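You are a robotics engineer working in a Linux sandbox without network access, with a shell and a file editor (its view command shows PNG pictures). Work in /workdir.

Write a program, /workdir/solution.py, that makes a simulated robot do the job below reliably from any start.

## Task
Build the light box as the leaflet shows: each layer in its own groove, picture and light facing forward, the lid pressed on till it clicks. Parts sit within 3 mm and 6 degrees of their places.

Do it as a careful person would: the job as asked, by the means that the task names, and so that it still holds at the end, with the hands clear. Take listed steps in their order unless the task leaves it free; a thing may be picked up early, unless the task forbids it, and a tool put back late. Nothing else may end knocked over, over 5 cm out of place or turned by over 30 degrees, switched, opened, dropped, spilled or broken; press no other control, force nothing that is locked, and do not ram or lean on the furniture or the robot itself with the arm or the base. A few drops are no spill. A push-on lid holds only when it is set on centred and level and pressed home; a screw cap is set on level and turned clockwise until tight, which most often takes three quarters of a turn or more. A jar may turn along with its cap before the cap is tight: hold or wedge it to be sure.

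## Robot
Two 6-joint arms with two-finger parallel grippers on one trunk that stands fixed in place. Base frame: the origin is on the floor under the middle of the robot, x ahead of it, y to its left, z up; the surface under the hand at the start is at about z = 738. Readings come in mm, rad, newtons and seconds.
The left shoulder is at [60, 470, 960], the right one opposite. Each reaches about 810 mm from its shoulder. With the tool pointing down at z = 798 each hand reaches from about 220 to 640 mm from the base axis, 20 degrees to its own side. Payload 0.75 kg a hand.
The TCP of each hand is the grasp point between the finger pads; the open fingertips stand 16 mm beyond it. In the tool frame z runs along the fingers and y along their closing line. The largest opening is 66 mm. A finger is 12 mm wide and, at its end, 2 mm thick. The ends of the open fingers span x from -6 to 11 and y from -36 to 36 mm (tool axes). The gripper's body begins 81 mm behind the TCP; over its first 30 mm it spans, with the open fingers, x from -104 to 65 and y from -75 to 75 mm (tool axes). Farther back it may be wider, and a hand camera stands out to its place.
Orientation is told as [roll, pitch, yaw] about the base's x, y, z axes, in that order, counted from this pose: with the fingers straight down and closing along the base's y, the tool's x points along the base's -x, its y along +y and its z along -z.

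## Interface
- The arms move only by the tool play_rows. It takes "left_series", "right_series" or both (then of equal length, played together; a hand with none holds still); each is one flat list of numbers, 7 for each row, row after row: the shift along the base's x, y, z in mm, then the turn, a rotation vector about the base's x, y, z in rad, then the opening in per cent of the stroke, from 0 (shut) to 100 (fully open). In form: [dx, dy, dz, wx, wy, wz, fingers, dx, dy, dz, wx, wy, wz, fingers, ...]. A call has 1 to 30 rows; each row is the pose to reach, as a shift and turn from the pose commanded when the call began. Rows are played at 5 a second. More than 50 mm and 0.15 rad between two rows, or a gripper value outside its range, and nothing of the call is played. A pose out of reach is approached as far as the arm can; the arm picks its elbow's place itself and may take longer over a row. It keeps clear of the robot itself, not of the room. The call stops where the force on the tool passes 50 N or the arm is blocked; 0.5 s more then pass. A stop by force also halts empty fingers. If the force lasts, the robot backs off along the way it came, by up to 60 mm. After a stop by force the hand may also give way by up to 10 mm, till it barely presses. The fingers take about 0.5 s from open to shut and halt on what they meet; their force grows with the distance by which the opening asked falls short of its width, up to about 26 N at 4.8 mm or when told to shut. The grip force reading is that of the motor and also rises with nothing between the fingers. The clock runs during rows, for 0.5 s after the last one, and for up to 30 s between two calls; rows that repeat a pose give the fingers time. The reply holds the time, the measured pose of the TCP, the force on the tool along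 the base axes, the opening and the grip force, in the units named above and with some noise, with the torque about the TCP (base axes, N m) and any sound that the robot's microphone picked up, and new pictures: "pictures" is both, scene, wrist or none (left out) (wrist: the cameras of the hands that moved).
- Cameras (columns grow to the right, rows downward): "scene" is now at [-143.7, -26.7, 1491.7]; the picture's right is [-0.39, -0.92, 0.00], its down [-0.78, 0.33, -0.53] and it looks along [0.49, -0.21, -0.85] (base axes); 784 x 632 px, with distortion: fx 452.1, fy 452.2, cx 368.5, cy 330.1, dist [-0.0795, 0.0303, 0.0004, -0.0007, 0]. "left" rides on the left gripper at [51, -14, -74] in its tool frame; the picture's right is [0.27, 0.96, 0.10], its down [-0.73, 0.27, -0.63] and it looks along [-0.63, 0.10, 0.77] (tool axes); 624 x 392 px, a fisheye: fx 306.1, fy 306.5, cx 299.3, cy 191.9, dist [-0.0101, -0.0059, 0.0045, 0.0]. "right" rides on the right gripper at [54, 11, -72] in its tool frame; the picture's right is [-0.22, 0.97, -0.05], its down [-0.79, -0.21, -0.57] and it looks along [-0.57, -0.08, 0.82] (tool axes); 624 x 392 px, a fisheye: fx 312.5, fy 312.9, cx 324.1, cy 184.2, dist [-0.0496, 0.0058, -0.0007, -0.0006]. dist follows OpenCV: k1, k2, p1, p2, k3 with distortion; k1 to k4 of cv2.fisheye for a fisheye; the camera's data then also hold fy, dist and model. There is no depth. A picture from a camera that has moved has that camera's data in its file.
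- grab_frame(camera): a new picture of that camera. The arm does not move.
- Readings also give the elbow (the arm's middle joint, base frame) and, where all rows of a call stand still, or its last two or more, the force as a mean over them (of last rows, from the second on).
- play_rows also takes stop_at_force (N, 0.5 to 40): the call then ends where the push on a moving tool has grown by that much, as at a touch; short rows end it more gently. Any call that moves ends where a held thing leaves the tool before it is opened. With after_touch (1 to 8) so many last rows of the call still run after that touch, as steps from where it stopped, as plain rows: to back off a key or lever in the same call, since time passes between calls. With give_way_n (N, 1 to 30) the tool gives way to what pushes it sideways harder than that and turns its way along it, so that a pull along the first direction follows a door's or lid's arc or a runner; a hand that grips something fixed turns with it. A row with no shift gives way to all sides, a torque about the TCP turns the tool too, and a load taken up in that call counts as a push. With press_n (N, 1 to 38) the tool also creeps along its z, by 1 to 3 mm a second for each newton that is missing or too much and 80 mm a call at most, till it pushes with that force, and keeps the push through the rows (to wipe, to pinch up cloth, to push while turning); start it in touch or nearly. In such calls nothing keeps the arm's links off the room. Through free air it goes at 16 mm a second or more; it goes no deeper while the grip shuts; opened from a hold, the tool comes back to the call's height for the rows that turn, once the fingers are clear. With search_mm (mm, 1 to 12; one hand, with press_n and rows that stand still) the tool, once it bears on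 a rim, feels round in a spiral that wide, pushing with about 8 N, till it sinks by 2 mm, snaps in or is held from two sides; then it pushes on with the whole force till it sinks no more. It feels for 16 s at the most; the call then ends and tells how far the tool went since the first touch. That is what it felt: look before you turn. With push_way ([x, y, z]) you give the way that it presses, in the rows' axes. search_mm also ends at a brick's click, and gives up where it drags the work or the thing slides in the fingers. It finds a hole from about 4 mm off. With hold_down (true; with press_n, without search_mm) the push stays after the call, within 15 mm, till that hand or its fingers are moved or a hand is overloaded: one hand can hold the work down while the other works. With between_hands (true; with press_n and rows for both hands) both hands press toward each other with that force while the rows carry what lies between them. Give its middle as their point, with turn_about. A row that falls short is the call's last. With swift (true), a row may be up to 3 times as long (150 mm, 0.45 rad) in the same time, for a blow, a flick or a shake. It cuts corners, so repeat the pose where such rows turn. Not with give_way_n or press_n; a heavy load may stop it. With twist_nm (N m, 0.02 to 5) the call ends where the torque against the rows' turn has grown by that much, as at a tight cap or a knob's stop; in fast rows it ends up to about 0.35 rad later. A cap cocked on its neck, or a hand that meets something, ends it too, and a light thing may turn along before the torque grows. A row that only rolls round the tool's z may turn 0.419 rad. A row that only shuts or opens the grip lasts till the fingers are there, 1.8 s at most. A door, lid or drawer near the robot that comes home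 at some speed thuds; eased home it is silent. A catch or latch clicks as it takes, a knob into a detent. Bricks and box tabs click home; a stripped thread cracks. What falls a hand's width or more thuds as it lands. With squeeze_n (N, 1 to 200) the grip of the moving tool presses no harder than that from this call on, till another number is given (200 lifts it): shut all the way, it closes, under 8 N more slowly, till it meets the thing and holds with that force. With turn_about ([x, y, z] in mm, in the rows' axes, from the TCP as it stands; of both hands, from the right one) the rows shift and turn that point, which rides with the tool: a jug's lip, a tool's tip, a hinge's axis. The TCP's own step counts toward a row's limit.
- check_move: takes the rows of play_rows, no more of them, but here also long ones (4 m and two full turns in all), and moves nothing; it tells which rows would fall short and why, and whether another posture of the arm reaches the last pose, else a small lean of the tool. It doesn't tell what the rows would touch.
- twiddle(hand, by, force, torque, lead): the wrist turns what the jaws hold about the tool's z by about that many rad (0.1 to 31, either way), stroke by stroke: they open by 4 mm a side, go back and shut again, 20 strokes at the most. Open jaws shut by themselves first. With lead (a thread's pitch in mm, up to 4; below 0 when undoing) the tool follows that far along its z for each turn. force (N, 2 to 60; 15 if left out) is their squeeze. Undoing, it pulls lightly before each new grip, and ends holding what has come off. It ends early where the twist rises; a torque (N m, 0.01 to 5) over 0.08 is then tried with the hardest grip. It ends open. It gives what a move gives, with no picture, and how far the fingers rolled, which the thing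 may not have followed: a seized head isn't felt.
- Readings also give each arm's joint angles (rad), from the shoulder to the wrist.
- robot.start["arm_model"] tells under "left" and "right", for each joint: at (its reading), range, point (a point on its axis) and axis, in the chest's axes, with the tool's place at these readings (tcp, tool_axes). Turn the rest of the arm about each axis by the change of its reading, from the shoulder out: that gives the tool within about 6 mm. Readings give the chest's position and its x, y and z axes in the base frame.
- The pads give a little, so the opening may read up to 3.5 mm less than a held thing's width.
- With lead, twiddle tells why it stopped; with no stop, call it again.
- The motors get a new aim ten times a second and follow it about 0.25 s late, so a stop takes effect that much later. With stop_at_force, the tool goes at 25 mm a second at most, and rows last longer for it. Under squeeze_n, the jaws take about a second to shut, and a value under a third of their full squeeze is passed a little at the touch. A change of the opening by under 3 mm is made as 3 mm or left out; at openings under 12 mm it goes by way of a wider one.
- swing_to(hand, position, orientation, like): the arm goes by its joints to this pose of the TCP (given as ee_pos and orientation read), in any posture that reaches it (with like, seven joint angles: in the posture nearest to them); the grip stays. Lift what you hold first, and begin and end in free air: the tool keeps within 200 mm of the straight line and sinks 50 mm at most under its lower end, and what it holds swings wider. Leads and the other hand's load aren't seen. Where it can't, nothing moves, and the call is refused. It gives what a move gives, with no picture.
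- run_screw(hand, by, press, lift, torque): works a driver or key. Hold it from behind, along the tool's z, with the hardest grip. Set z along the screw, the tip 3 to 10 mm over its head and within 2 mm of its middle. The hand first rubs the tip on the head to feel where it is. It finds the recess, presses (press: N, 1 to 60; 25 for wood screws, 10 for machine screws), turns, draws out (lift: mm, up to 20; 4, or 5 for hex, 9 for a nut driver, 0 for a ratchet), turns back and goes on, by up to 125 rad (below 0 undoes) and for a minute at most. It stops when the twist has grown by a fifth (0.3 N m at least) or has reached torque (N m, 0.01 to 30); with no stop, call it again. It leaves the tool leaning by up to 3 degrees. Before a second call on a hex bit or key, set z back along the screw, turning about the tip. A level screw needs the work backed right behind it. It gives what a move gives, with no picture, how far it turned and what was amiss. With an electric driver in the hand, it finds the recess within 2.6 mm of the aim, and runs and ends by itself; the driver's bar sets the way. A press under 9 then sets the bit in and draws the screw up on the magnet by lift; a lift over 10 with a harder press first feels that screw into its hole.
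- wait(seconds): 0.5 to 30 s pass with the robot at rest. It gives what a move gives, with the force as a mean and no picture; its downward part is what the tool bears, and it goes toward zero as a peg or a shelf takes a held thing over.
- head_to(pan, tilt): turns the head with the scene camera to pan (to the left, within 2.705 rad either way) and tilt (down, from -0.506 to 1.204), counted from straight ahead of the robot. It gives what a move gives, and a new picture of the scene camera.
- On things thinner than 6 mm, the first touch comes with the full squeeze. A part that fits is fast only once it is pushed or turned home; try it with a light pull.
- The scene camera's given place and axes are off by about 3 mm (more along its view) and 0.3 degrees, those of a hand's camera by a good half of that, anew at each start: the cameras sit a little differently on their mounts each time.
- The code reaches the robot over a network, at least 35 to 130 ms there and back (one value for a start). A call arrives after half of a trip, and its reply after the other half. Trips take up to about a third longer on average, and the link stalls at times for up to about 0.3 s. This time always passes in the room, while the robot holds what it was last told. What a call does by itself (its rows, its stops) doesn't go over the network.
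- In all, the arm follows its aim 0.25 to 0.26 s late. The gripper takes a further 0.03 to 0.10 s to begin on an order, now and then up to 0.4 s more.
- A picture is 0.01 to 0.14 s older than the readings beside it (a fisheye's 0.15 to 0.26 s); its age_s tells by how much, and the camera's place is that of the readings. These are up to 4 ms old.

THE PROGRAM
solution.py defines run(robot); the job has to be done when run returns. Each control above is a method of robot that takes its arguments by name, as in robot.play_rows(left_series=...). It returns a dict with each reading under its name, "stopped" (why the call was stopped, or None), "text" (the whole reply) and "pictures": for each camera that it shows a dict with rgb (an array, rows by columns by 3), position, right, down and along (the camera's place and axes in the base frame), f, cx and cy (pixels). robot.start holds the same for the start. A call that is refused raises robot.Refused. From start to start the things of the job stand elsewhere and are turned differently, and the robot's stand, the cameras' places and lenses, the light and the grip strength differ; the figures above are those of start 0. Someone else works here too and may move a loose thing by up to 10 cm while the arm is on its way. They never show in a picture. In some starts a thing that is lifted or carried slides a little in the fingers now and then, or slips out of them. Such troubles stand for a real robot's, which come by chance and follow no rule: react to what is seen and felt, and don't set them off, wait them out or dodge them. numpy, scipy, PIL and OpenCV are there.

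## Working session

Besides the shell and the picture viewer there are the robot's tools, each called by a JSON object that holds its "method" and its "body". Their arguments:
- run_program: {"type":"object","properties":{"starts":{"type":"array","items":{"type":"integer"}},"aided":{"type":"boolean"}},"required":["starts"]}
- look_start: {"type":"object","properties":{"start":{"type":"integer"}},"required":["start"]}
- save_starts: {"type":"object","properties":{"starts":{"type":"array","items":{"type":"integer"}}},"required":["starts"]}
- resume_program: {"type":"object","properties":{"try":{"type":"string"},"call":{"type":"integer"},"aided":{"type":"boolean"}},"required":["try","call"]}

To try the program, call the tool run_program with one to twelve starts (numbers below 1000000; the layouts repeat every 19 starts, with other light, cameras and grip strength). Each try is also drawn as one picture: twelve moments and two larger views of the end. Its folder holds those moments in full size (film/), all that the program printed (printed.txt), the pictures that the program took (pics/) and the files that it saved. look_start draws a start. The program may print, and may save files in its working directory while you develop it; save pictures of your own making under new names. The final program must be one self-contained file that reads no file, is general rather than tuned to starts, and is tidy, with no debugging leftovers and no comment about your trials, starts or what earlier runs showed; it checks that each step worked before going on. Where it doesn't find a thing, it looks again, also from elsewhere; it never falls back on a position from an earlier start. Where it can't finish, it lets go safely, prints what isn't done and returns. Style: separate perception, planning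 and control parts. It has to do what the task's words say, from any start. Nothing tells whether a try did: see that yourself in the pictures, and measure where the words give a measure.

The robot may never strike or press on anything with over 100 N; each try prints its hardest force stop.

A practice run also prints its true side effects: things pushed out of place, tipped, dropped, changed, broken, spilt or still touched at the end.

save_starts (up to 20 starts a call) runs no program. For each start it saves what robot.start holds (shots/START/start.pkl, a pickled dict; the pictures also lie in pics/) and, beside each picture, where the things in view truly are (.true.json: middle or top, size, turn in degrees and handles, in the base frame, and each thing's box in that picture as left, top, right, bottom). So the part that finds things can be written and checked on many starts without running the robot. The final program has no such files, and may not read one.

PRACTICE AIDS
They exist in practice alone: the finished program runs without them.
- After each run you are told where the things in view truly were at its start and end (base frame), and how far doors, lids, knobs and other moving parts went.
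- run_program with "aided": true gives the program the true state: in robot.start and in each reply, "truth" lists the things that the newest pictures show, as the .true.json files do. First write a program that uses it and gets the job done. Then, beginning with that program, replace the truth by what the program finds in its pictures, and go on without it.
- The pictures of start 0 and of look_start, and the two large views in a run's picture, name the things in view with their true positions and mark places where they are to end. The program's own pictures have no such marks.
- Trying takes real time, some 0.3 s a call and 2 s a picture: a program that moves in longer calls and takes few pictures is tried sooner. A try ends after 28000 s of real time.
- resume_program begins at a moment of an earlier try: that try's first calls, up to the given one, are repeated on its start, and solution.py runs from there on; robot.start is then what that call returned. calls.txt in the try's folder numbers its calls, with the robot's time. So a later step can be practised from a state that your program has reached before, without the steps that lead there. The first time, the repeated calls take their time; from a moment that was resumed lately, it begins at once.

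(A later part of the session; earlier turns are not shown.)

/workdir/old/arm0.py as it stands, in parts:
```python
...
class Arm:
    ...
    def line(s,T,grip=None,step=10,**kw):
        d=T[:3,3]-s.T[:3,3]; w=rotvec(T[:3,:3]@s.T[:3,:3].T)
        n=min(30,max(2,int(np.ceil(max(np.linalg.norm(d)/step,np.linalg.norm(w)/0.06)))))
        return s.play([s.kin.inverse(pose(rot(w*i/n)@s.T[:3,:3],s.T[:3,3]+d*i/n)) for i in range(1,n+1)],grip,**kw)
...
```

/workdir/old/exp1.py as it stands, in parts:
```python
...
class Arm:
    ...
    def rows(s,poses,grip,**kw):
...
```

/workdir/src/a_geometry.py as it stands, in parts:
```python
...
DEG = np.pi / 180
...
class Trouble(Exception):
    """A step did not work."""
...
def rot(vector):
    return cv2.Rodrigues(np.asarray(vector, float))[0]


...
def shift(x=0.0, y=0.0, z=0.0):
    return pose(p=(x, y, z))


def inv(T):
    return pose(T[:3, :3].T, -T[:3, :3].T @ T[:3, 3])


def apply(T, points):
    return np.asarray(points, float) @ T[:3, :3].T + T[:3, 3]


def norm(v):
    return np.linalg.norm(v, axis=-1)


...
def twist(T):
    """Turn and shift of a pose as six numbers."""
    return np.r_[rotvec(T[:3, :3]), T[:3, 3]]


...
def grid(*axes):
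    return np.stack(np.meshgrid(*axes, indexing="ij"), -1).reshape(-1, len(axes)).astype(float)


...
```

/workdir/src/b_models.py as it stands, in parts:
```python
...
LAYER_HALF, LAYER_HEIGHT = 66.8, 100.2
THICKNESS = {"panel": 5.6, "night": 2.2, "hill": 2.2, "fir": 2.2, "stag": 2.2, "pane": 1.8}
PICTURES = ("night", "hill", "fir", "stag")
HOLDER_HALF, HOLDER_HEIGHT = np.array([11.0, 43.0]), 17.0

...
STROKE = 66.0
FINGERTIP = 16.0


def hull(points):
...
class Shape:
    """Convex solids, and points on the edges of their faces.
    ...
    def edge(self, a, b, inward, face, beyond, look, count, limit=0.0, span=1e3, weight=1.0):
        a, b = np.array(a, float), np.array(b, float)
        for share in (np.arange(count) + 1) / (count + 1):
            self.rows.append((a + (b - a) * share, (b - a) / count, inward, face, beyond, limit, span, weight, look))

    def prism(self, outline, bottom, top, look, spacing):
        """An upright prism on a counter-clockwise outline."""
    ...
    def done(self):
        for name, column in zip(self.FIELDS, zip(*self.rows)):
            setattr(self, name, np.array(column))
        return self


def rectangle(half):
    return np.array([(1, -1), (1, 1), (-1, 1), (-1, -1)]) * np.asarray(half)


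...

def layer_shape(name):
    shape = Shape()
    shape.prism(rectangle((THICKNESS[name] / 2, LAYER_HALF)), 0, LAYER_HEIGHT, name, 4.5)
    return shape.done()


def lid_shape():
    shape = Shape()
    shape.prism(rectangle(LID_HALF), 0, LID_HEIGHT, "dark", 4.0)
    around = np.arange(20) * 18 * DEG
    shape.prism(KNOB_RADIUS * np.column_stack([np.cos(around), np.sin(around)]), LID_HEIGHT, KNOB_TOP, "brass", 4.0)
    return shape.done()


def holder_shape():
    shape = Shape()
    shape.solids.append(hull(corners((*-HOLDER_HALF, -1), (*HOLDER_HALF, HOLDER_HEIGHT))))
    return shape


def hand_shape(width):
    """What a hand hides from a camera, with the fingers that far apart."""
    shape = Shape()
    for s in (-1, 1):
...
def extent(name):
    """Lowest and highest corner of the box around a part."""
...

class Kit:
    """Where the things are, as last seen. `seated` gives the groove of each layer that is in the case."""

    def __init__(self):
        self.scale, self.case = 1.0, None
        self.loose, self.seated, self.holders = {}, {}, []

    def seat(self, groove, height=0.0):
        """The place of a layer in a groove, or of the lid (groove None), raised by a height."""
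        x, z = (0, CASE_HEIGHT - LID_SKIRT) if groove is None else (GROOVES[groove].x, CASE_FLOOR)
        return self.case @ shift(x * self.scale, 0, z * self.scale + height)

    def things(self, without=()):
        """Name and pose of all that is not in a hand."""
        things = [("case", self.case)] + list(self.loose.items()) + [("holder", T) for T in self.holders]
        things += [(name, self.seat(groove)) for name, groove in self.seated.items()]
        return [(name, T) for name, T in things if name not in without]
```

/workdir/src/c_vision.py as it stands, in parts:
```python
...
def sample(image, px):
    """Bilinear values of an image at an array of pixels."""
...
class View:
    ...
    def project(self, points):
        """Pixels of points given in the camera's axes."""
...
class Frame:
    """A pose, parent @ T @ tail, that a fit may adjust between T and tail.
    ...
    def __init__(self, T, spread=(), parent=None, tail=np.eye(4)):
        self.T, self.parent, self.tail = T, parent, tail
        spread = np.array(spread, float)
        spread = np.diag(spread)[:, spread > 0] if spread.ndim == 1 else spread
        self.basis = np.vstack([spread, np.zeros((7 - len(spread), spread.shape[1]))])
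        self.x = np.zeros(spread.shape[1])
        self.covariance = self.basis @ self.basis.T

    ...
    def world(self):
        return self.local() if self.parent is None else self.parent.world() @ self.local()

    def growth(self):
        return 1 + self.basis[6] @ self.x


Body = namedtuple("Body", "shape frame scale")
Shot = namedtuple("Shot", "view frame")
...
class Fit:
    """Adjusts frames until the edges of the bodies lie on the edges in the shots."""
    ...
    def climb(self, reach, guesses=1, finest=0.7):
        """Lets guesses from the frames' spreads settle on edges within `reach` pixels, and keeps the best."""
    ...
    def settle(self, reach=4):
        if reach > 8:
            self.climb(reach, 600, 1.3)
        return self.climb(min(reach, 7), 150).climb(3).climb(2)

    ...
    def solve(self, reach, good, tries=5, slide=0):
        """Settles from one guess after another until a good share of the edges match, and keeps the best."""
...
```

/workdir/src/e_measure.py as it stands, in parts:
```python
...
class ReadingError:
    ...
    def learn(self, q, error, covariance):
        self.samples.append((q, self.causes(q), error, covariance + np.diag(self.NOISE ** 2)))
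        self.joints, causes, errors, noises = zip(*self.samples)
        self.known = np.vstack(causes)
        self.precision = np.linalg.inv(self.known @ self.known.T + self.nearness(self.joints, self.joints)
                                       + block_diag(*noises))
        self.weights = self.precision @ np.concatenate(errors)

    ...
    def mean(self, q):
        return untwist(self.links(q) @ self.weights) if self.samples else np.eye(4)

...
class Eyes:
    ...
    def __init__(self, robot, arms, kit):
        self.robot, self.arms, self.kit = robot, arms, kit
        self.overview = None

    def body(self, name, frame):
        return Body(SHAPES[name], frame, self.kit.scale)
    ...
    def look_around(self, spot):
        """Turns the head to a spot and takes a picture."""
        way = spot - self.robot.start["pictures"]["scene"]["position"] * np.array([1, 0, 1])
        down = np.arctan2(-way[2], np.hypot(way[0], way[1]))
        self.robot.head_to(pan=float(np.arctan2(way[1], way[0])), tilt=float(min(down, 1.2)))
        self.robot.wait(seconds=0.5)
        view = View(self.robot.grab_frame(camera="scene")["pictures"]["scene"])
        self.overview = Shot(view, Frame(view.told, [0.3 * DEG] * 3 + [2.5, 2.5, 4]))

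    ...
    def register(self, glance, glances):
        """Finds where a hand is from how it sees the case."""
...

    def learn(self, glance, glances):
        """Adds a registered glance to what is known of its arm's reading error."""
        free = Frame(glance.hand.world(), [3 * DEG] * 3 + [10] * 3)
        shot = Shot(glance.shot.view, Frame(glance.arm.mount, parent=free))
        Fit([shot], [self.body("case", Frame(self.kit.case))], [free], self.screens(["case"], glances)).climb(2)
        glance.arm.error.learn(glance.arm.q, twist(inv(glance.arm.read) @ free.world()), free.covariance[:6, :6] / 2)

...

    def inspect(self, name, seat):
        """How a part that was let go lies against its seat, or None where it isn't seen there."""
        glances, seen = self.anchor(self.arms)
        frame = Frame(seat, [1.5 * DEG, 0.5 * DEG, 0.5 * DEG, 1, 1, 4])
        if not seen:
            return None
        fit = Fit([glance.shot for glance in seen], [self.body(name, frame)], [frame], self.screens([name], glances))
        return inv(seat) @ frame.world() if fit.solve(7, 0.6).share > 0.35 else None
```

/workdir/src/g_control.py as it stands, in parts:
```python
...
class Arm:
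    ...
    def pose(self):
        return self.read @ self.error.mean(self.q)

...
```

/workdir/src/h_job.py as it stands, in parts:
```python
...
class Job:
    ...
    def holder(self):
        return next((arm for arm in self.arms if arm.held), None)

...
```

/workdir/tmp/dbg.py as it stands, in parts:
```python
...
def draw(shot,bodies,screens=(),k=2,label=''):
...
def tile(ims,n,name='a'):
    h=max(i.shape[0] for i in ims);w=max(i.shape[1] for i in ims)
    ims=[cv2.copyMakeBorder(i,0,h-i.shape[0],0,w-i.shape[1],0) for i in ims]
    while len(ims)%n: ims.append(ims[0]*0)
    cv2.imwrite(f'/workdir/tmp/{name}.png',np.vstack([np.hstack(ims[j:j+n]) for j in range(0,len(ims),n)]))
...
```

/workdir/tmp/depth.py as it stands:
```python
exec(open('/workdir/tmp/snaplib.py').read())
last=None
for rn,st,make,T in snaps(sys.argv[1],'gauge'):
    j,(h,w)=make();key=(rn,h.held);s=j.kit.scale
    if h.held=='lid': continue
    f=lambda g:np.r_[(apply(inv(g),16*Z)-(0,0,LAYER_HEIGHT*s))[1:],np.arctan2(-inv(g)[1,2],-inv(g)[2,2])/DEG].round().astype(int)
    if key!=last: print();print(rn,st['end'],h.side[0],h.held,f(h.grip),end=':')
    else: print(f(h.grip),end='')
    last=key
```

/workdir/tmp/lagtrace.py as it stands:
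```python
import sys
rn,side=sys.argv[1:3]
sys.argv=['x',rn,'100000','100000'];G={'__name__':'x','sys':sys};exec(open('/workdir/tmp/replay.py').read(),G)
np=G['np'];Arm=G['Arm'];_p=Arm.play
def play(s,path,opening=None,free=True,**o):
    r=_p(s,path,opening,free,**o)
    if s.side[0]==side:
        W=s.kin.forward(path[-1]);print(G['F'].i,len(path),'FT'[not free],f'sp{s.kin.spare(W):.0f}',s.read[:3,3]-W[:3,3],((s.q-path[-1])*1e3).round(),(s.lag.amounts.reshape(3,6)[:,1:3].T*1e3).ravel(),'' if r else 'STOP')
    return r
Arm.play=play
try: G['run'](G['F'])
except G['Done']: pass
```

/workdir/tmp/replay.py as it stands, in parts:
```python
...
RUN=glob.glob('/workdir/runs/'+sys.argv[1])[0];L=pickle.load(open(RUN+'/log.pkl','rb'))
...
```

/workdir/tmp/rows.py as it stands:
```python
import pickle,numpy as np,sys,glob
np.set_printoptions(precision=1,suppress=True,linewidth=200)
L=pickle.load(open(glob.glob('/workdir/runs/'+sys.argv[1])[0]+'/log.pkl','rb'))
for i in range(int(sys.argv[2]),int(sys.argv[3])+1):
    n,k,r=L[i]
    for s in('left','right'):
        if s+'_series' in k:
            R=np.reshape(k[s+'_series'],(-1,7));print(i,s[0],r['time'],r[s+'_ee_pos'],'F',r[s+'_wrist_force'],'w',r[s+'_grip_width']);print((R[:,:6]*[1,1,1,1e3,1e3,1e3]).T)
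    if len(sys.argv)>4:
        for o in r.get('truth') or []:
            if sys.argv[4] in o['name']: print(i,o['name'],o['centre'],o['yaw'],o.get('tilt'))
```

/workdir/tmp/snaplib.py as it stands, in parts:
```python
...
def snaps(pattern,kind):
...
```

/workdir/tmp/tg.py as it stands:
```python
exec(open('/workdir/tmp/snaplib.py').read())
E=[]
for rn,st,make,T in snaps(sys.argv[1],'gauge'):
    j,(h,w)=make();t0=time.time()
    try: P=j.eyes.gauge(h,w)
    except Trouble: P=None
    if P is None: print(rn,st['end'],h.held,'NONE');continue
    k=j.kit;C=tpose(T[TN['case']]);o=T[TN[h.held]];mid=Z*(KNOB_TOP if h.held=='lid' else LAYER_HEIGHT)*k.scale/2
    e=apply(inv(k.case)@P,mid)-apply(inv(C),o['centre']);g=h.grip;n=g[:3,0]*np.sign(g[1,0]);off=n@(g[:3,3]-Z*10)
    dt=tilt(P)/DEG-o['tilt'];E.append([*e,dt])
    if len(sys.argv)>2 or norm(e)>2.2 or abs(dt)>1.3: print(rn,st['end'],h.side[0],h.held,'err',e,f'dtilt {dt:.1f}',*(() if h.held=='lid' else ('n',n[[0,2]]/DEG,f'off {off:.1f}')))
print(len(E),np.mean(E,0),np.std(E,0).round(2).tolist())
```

View /workdir/tmp/a.png

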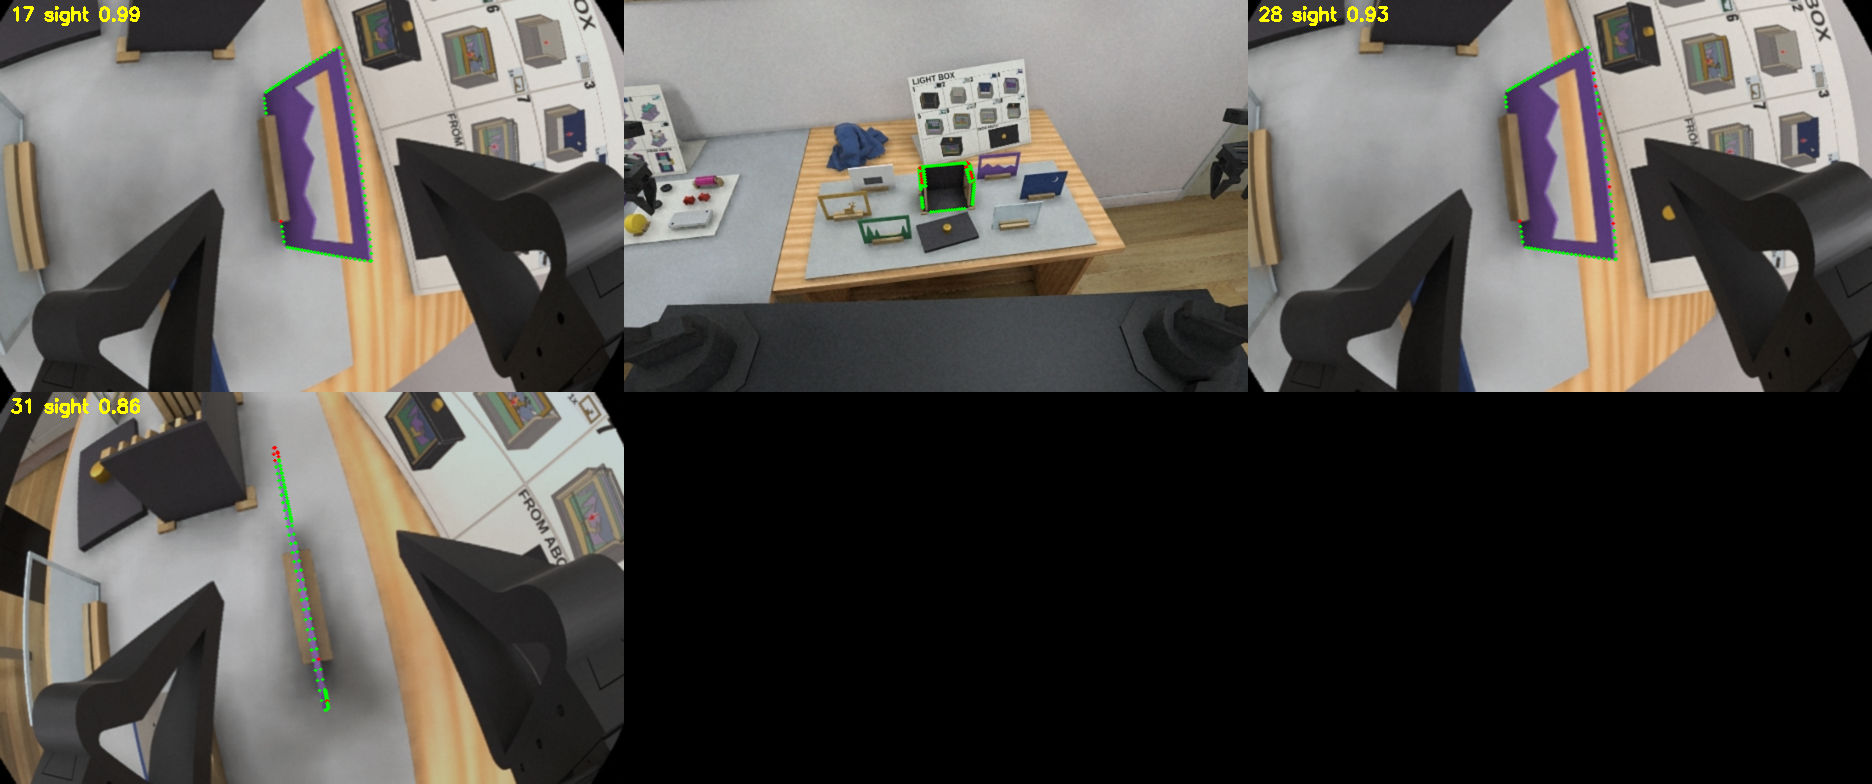

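```bash
cd /workdir
python3 - <<'E'
s=open('src/e_measure.py').read()
s=s.replace('''        self.overview = None

    def body''','''        self.overview, self.head_error = None, np.eye(4)

    def body''')
s=s.replace("Frame(view.told, [0.3 * DEG] * 3 + [2.5, 2.5, 4]))","Frame(view.told @ self.head_error, [0.3 * DEG] * 3 + [2.5, 2.5, 4]))")
a=s.index('    def learn(self, glance');b=s.index('    def inspect(')
s=s[:a]+'''    def learn(self, glance, glances, name="case", place=None):
        """Adds a glance that is fitted to a thing to what is known of its arm's reading error."""
        arm, hand = glance.arm, glance.hand
        free = Frame(hand.world(), [3 * DEG] * 3 + [10] * 3)
        thing = self.body(name, Frame(self.kit.case if place is None else place))
        Fit([Shot(glance.shot.view, Frame(arm.mount, parent=free))], [thing], [free], self.screens([name], glances)).climb(2)
        found = free.world() if place is None else hand.world()
        arm.error.learn(arm.q, twist(inv(arm.read) @ found), free.covariance[:6, :6] / 2)
        hand.reset(found, 1.5 * arm.error.spread(arm.q))

    def calibrate(self):
        """Sets the kit's scale and height by the overview and both hands' views of the case."""
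        kit = self.kit
        glances = [self.glance(arm) for arm in self.arms]
        seen = [glance for glance in glances if self.register(glance, glances)]
        for glance in seen:
            hand = glance.hand
            hand.T, hand.x = glance.arm.pose(), np.linalg.solve(hand.basis[:6], twist(inv(glance.arm.pose()) @ hand.T))
        frame = Frame(kit.case, [0, 0, 2 * DEG, 8, 8, 7, 0.02])
        Fit([self.overview] + [glance.shot for glance in seen], [self.body("case", frame)],
            [frame, self.overview.frame] + [glance.hand for glance in seen],
            self.screens(["case"], glances)).climb(2).climb(2)
        kit.case, kit.scale = frame.world(), kit.scale * frame.growth()
        self.head_error = inv(self.overview.view.told) @ self.overview.frame.world()
        for glance in seen:
            self.learn(glance, glances)
        return seen

    def anchor(self, arms):
        """Takes a picture with each of these hands and ties it to the case where that is in view."""
        glances = [self.glance(arm) for arm in arms]
        seen = [glance for glance in glances if self.register(glance, glances)]
        for glance in seen:
            self.learn(glance, glances)
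        return glances, seen

    def refine(self, name, glances):
        """Measures a loose part more closely, by the overview and the glances that show it."""
        frame = Frame(self.kit.loose[name], [0, 0 if name == "lid" else 2 * DEG, 2 * DEG, 3, 3, 0])
        shots = [self.overview] + [glance.shot for glance in glances]
        fingers = [Body(hand_shape(STROKE), glance.hand, 1.0) for glance in glances]
        Fit(shots, [self.body(name, frame)], [frame], self.screens([name]) + fingers).settle(7)
        self.kit.loose[name] = frame.world()

    def sight(self, arm, name, place, spread):
        """Measures a part from the hand that is about to take it."""
        (glance,), seen = self.anchor([arm])
        middle = shift(z=0.75 * extent(name)[1, 2] * self.kit.scale)
        frame = Frame(place @ middle, spread, tail=inv(middle))
        fit = Fit([glance.shot], [self.body(name, frame)], [frame, glance.hand], self.screens([name], [glance]))
        match = fit.solve(24, 0.7)
        if match.share < 0.4 or match.count < 25:
            raise Trouble("it is not where it was")
        if not seen:
            self.learn(glance, [glance], name, frame.world())
        return arm.pose() @ inv(glance.hand.world()) @ frame.world()

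    def gauge(self, holder, watcher):
        """Measures the held part against the case, with the cameras of both hands, and corrects the grip."""
        glances, seen = self.anchor([watcher, holder])
        if not seen:
            raise Trouble("the case is not where it was")
        name, hand = holder.held, glances[1].hand
        if name == "lid":
            frame = Frame(np.eye(4), [3 * DEG] * 3 + [4, 2, 4], hand, holder.grip)
        else:
            frame = Frame(np.eye(4), [0.3 * DEG, 5 * DEG, 0.3 * DEG, 4, 1, 4], hand, between_pads(holder.grip))
        part, screens = self.body(name, frame), self.screens([name], glances)
        shots = [glance.shot for glance in glances]
        if Fit(shots[:1], [part], [frame, hand], screens).solve(16, 0.7, 8).share < 0.4:
            return None
        Fit(shots, [part], [frame, hand], screens).settle(7)
        Fit(shots, [part, self.body("case", Frame(self.kit.case))], [frame] + [glance.hand for glance in glances],
            self.screens([name, "case"], glances)).climb(3).climb(2)
        holder.grip = inv(holder.pose()) @ frame.world()
        return frame.world()

'''+s[b:]
open('src/e_measure.py','w').write(s)

s=open('src/c_vision.py').read()
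s=s.replace('''        self.T, self.parent, self.tail = T, parent, tail
        spread = np.array(spread, float)
''','''        self.parent, self.tail = parent, tail
        self.reset(T, spread)

    def reset(self, T, spread):
        self.T, spread = T, np.array(spread, float)
''')
open('src/c_vision.py','w').write(s)

s=open('src/b_models.py').read()
s=s.replace('''FINGERTIP = 16.0
''','''FINGERTIP = 16.0
BITE = 20.0  # how far the fingertips reach over a layer's edge
''')
s=s.replace('''class Kit:''','''def between_pads(grip):
    """The nearest pose of a layer, in tool axes, that lies flat between the shut fingers."""
    normal = grip[:3, 0] * np.sign(grip[1, 0])
    flat = pose(rot(np.cross(normal, Y))) @ grip
    return shift(y=-flat[1, 3]) @ flat


class Kit:''')
open('src/b_models.py','w').write(s)
E
python3 tmp/tg.py '0[01][019]*' | cut -c1-100
```

```text
009_5 55 r panel err [ 21.7 -20.9  -6.8] dtilt 2.8 n [-1.6  2.5] off -18.6
009_5 63 r panel err [ 3.  -2.9 -4.3] dtilt 1.6 n [-1.3  1.2] off -0.4
009_5 91 r night err [ 0.1 -1.  -2.4] dtilt 0.2 n [-0.1 -0.3] off 0.8
009_5 95 r night err [ 0.7 -0.9 -2.6] dtilt 0.4 n [ 0.1 -0.7] off 0.3
009_5 126 r hill err [ 0.6  0.  -2.7] dtilt -0.0 n [-0.2  0.6] off 1.0
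009_5 130 r hill err [ 0.1  0.4 -2.2] dtilt 0.4 n [-0.   0.5] off 0.9
009_5 136 r hill err [ 0.5  0.9 -2.6] dtilt -0.3 n [-0.   0.5] off 0.7
009_5 175 r fir err [ 0.9  0.  -2.7] dtilt 0.5 n [0.1 0.5] off 1.3
009_5 179 r fir err [-0.4  0.6 -2.4] dtilt 0.4 n [ 0.5 -0.1] off -0.1
009_5 221 r stag err [-0.4  0.6 -2.3] dtilt 0.2 n [ 0.2 -0.3] off 0.2
009_5 251 r pane err [-0.2  0.8 -2.2] dtilt 0.3 n [-0.2 -0.2] off 0.4
009_5 255 r pane err [-0.4  0.2 -2.2] dtilt 0.3 n [-0.1 -0.6] off 0.1
009_5 259 r pane err [ 0.1  1.  -2.1] dtilt -0.6 n [-0.1 -0.2] off 0.6
009_5 287 r lid err [ 1.4 -0.4 -3.6] dtilt 0.1
009_5 291 r lid err [ 1.  -0.6 -3.4] dtilt -0.4
009_5 295 r lid err [ 1.4 -0.3 -2.7] dtilt 0.0
009_5 299 r lid err [ 1.  -0.5 -3.6] dtilt 0.4
009_5 303 r lid err [ 1.3 -0.5 -3.3] dtilt 0.3
009_5 307 r lid err [ 1.5 -0.9 -3.6] dtilt 0.5
010_0 155 r hill err [ 1.  -1.1 -1.7] dtilt 1.4 n [-0.5  0.4] off 0.6
010_0 337 r lid err [ 0.8 -0.4 -2.1] dtilt 0.2
010_0 345 r lid err [ 1.6 -0.8 -2.8] dtilt 0.4
010_16 368 r lid err [ 1.1 -1.5 -2.9] dtilt 0.2
010_16 372 r lid err [ 0.8 -1.6 -2. ] dtilt -0.6
010_16 376 r lid err [ 0.8 -1.4 -2.7] dtilt 0.0
010_16 380 r lid err [ 2.1 -1.6 -2.3] dtilt 0.1
010_16 384 r lid err [ 1.8 -1.  -3.4] dtilt 0.1
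011_18 61 l hill err [-0.4  0.3  2.2] dtilt -0.1 n [ 0.1 -0.4] off -0.3
011_2 45 r hill err [ 0.6 -0.5 -0.6] dtilt 2.1 n [-0.7  0.9] off -0.3
011_8 46 hill NONE
011_8 50 r hill err [ 5.9 -2.9  2.5] dtilt 4.5 n [-0.4 -0.5] off 1.1
011_8 56 r hill err [ 3.1 -1.5  0.5] dtilt 4.0 n [-0.6 -0.3] off 0.0
011_8 62 r hill err [ 4.  -1.7 -0.2] dtilt 4.1 n [-0.6 -0.1] off 0.4
011_8 66 r hill err [ 3.9 -1.6  0.1] dtilt 4.1 n [-0.6 -0.2] off 0.5
110 [ 0.6 -0.4 -1.1  0.3] [2.28, 2.09, 1.35, 0.92]
```

```bash
cd /workdir && cat > tmp/rect.py <<'E'
exec(open('/workdir/tmp/snaplib.py').read())
ims={};k=3
def rect(shot,P,s,x):
    g=grid(np.arange(105,-5,-1/k),np.arange(72,-72,-1/k));pts=np.column_stack([np.full(len(g),x),g[:,1],g[:,0]])*s
    im=sample(shot.view.colour,shot.view.project(apply(inv(shot.frame.world())@P,pts))).reshape(110*k,-1,3)
    im=np.ascontiguousarray(np.clip(im[...,::-1]*170,0,255).astype(np.uint8))
    for v in range(0,101,10): cv2.line(im,(0,(105-v)*k),(8,(105-v)*k),(0,0,255))
    for v in range(-60,61,10): cv2.line(im,((72-v)*k,0),((72-v)*k,8),(0,0,255))
    return im
for rn,st,make,T in snaps('010_start0','gauge'):
    j,(h,w)=make()
    if h.held=='lid' or st['end'] not in (82,117,151,205,247,285): continue
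    P=j.eyes.gauge(h,w);(g,_),_=j.eyes.anchor([w,h]);ims[h.held]=rect(g.shot,P,j.kit.scale,-THICKNESS[h.held]/2)
for rn,st,make,T in snaps('010_start0','sight'):
    j,a=make();P=j.eyes.sight(*a[:4]);g=j.eyes.glance(a[0]);ims['back']=rect(g.shot,P,j.kit.scale,2.8);break
tile(list(ims.values()),4)
for n,im in ims.items():
    f=im.astype(float)
    def pk(p,f0):
        d=norm(p[2:]-p[:-2]);return [round(f0(i+1),1) for i in range(2,len(d)-2) if d[i]==d[max(0,i-5):i+6].max() and d[i]>7]
    print(n,'z',pk(f[:,60*k:84*k].mean(1),lambda i:105-i/k),'y',pk(f[(20 if n!='back' else 62)*k:(30 if n!='back' else 72)*k].mean(0),lambda i:72-i/k))
E
python3 tmp/rect.py
```

```text
panel z [100.0, 94.7, 86.7, 7.7, 0.3] y [69.3, 59.3, -60.0, -65.3, -69.3]
night z [102.3, 79.3, 0.0] y [68.0, -35.7, -40.0, -67.0]
hill z [102.3, 87.3, 83.7, 64.3, 57.7, 55.0, 49.3, -0.3] y [68.0, 57.7, 52.7, 46.0, 18.0, 11.3, 5.7, 2.0, -25.7, -44.3, -55.0, -67.0]
fir z [102.3, 85.7, 77.3, 71.3, 66.0, 61.7, 24.7, -0.3] y [68.0, 57.3, 51.7, 24.0, 9.0, 0.0, -17.7, -34.3, -55.7, -67.0]
stag z [102.3, 87.7, 81.0, 74.7, 70.7, 65.7, 39.3, 30.7, 26.3, 23.0, 0.0] y [70.7, 68.0, 57.3, 54.7, 29.0, 14.3, -11.0, -27.7, -48.7, -55.3, -67.3]
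pane z [102.0, 90.3, 85.3, 79.0, 76.0, 69.3, 40.0, 34.7, 31.7, 26.3, 22.0, 19.0, 14.3, 11.7, 6.3, -0.3] y [67.7, 62.7, 60.3, 36.7, 22.3, -0.7, -16.7, -35.3, -48.7, -60.3, -64.0]
back z [100.3, 57.0, 27.3] y [69.3, 67.0, 29.0, -28.7]
```

View /workdir/tmp/a.png

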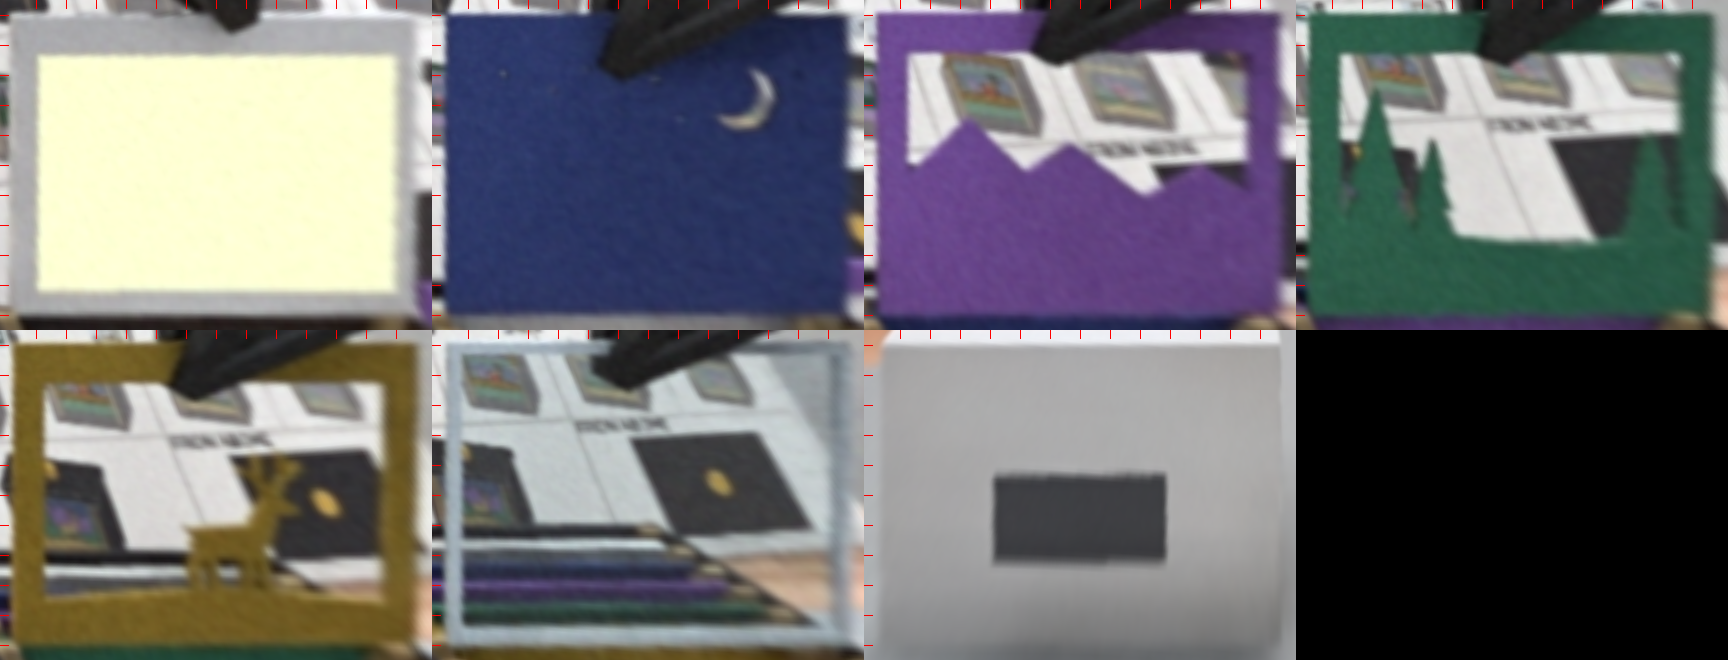

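```bash
cd /workdir && python3 - <<'E'
s=open('src/b_models.py').read()
a=s.index('def layer_shape');b=s.index('def lid_shape')
s=s[:a]+'''def layer_shape(name):
    shape, half = Shape(), THICKNESS[name] / 2
    shape.prism(rectangle((half, LAYER_HALF)), 0, LAYER_HEIGHT, name, 4.5)

    def patch(side, y, bottom, top, look):
        for z, inward in ((bottom, Z), (top, -Z)):
            shape.edge((side * half, -y, z), (side * half, y, z), inward, side * X, -side * X, look, int(y / 2.5), span=9)
        for s in (-1, 1):
            shape.edge((side * half, s * y, bottom), (side * half, s * y, top), -s * Y, side * X, -side * X, look,
                       int((top - bottom) / 5), span=9)

    if name == "panel":
        patch(-1, 59.7, 7.7, 86.9, "brighter")
        patch(1, 28.8, 27.3, 57.0, "darker")
    for side in (-1, 1) if name in FRAMES else ():
        x, (y, z) = side * half, WINDOW_CORNER
        shape.edge((x, -y, z), (x, y, z), Z, side * X, -Z, name, 22, span=9)
        for s in (-1, 1):
            shape.edge((x, s * y, 55), (x, s * y, z), s * Y, side * X, -s * Y, name, 6, span=9)
    return shape.done()


'''+s[b:]
s=s.replace('''PICTURES = ("night", "hill", "fir", "stag")
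''','''FRAMES = ("hill", "fir", "stag")
PICTURES = ("night",) + FRAMES
WINDOW_CORNER = 57.2, 87.3
''')
open('src/b_models.py','w').write(s)
E
python3 tmp/tg.py '0[01][019]*' | grep -v "lid\|009_5 [0-9]* r [nhfs]\|r pane err" | cut -c1-100; sed -i 's/\[0.3 \* DEG, 5 \* DEG, 0.3 \* DEG, 4, 1, 4\]/[0.8 * DEG, 5 * DEG, 0.8 * DEG, 4, 1, 4]/' src/e_measure.py; python3 tmp/tg.py '0[01][019]*' all | grep "hill\|^110\|009_5 .. r panel" | cut -c1-100
```

```text
011_2 45 r hill err [ 1.6 -1.1  0.5] dtilt 2.9 n [-0.2  0.3] off 0.1
011_8 46 r hill err [ 4.3 -1.9 -0.4] dtilt -4.7 n [-0.2  0. ] off 0.3
011_8 50 r hill err [ 6.1 -1.6 -0.7] dtilt 2.5 n [-0.4 -0.3] off 1.3
011_8 56 r hill err [ 3.1 -1.5  0.5] dtilt 3.9 n [-0.6 -0.3] off 0.1
011_8 62 r hill err [ 4.  -1.6 -0.3] dtilt 4.1 n [-0.6 -0.1] off 0.4
011_8 66 r hill err [ 3.9 -1.6  0.1] dtilt 4.0 n [-0.6 -0.2] off 0.5
111 [ 0.3 -0.2 -0.9  0.2] [1.1, 0.67, 1.16, 0.93]
009_5 55 r panel err [-0.5  0.2 -2. ] dtilt 0.4 n [-0.2  0.3] off 1.8
009_5 59 r panel err [ 0.  -0.6 -1.5] dtilt -0.3 n [-0.2  0.1] off 2.0
009_5 63 r panel err [-0.6 -0.9 -1. ] dtilt 0.3 n [-0.1  0.2] off 2.2
009_5 126 r hill err [-0.5  0.5 -2.2] dtilt 1.0 n [-0.7  1.8] off 0.9
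009_5 130 r hill err [-0.9  1.  -1.6] dtilt -0.6 n [-0.4  1.5] off 0.6
009_5 136 r hill err [-0.4  1.3 -2. ] dtilt -0.9 n [-0.3  1.3] off 0.3
009_5 140 r hill err [-1.3  0.9 -0.9] dtilt -1.0 n [-0.5  1.8] off 0.3
010_0 147 r hill err [-0.6  0.2  0.2] dtilt 1.3 n [-0.8  2. ] off 0.8
010_0 151 r hill err [-1.5  1.   0.3] dtilt -0.5 n [-0.3  1.4] off -0.4
010_0 155 r hill err [-0.9  0.3  0. ] dtilt -0.3 n [-0.7  2.2] off -0.1
010_16 191 r hill err [-0.8 -0.6 -1.2] dtilt 0.7 n [-0.3  0.5] off 0.8
010_16 195 r hill err [-0.9  0.1 -1.4] dtilt 0.8 n [-0.3  0.6] off 0.7
010_16 201 r hill err [-0.6  0.2 -1.1] dtilt 0.3 n [-0.2  0.6] off 0.4
010_16 205 r hill err [-0.8 -0.2  1. ] dtilt -0.5 n [-0.4  0.8] off 0.9
011_14 34 r hill err [-0.2  0.5  0. ] dtilt 0.4 n [-0.   0.7] off 0.8
011_14 38 r hill err [-0.7  0.4 -0.3] dtilt 0.4 n [-0.4  1. ] off 1.4
011_14 43 r hill err [ 0.3 -0.5 -1. ] dtilt 0.4 n [-0.5  0.8] off 1.7
011_18 53 l hill err [-0.1 -0.6  0.8] dtilt -0.3 n [-0.5  0.1] off -0.3
011_18 57 l hill err [-0.5  0.  -0.6] dtilt 0.2 n [-0.6  0.1] off -0.2
011_18 61 l hill err [-0.5  0.2  2.2] dtilt 0.0 n [ 0.2 -0.4] off -0.3
011_2 36 r hill err [ 0.1 -0.  -0.2] dtilt -0.0 n [-0.1  0.5] off 1.1
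011_2 40 r hill err [ 0.1 -0.2 -0.8] dtilt -0.3 n [-0.   0.7] off 1.3
011_2 45 r hill err [ 0.3 -0.3 -0.1] dtilt 0.7 n [-1.9  1.7] off 0.5
011_8 46 r hill err [ 0.6 -0.8 -0.4] dtilt -0.2 n [-3.5  3.1] off 1.2
011_8 50 r hill err [ 0.8 -0.3 -0.4] dtilt -0.6 n [-4.   2.8] off 0.8
011_8 56 r hill err [-0.1 -0.1 -0.1] dtilt -0.1 n [-3.6  2.4] off 1.0
011_8 62 r hill err [ 0.8 -0.4 -0.6] dtilt 0.3 n [-3.5  2.4] off 1.0
011_8 66 r hill err [ 0.5 -0.4 -0.4] dtilt 0.4 n [-3.7  2.6] off 1.5
```

```bash
cd /workdir && cat > tmp/tg2.py <<'E'
exec(open('/workdir/tmp/snaplib.py').read())
ims=[];_c=Fit.climb
def climb(s,*a,**k): global LAST;LAST=s;return _c(s,*a,**k)
Fit.climb=climb
for spec in sys.argv[1:]:
  r,e=spec.split(':')
  for rn,st,make,T in snaps(r,'gauge'):
    if st['end']!=int(e): continue
    j,(h,w)=make();P=j.eyes.gauge(h,w)
    for sh in LAST.shots:
        c=sh.view.project(apply(inv(sh.frame.world())@P,(0,0,50))).astype(int)*2
        im=cv2.copyMakeBorder(draw(sh,LAST.bodies[:1],LAST.screens,2),300,300,300,300,0);ims.append(im[c[1]+40:c[1]+560,c[0]+130:c[0]+470])
tile(ims,4)
E
python3 tmp/tg2.py 010_start0:147 009_start5:130
```

```text
(no output)
```

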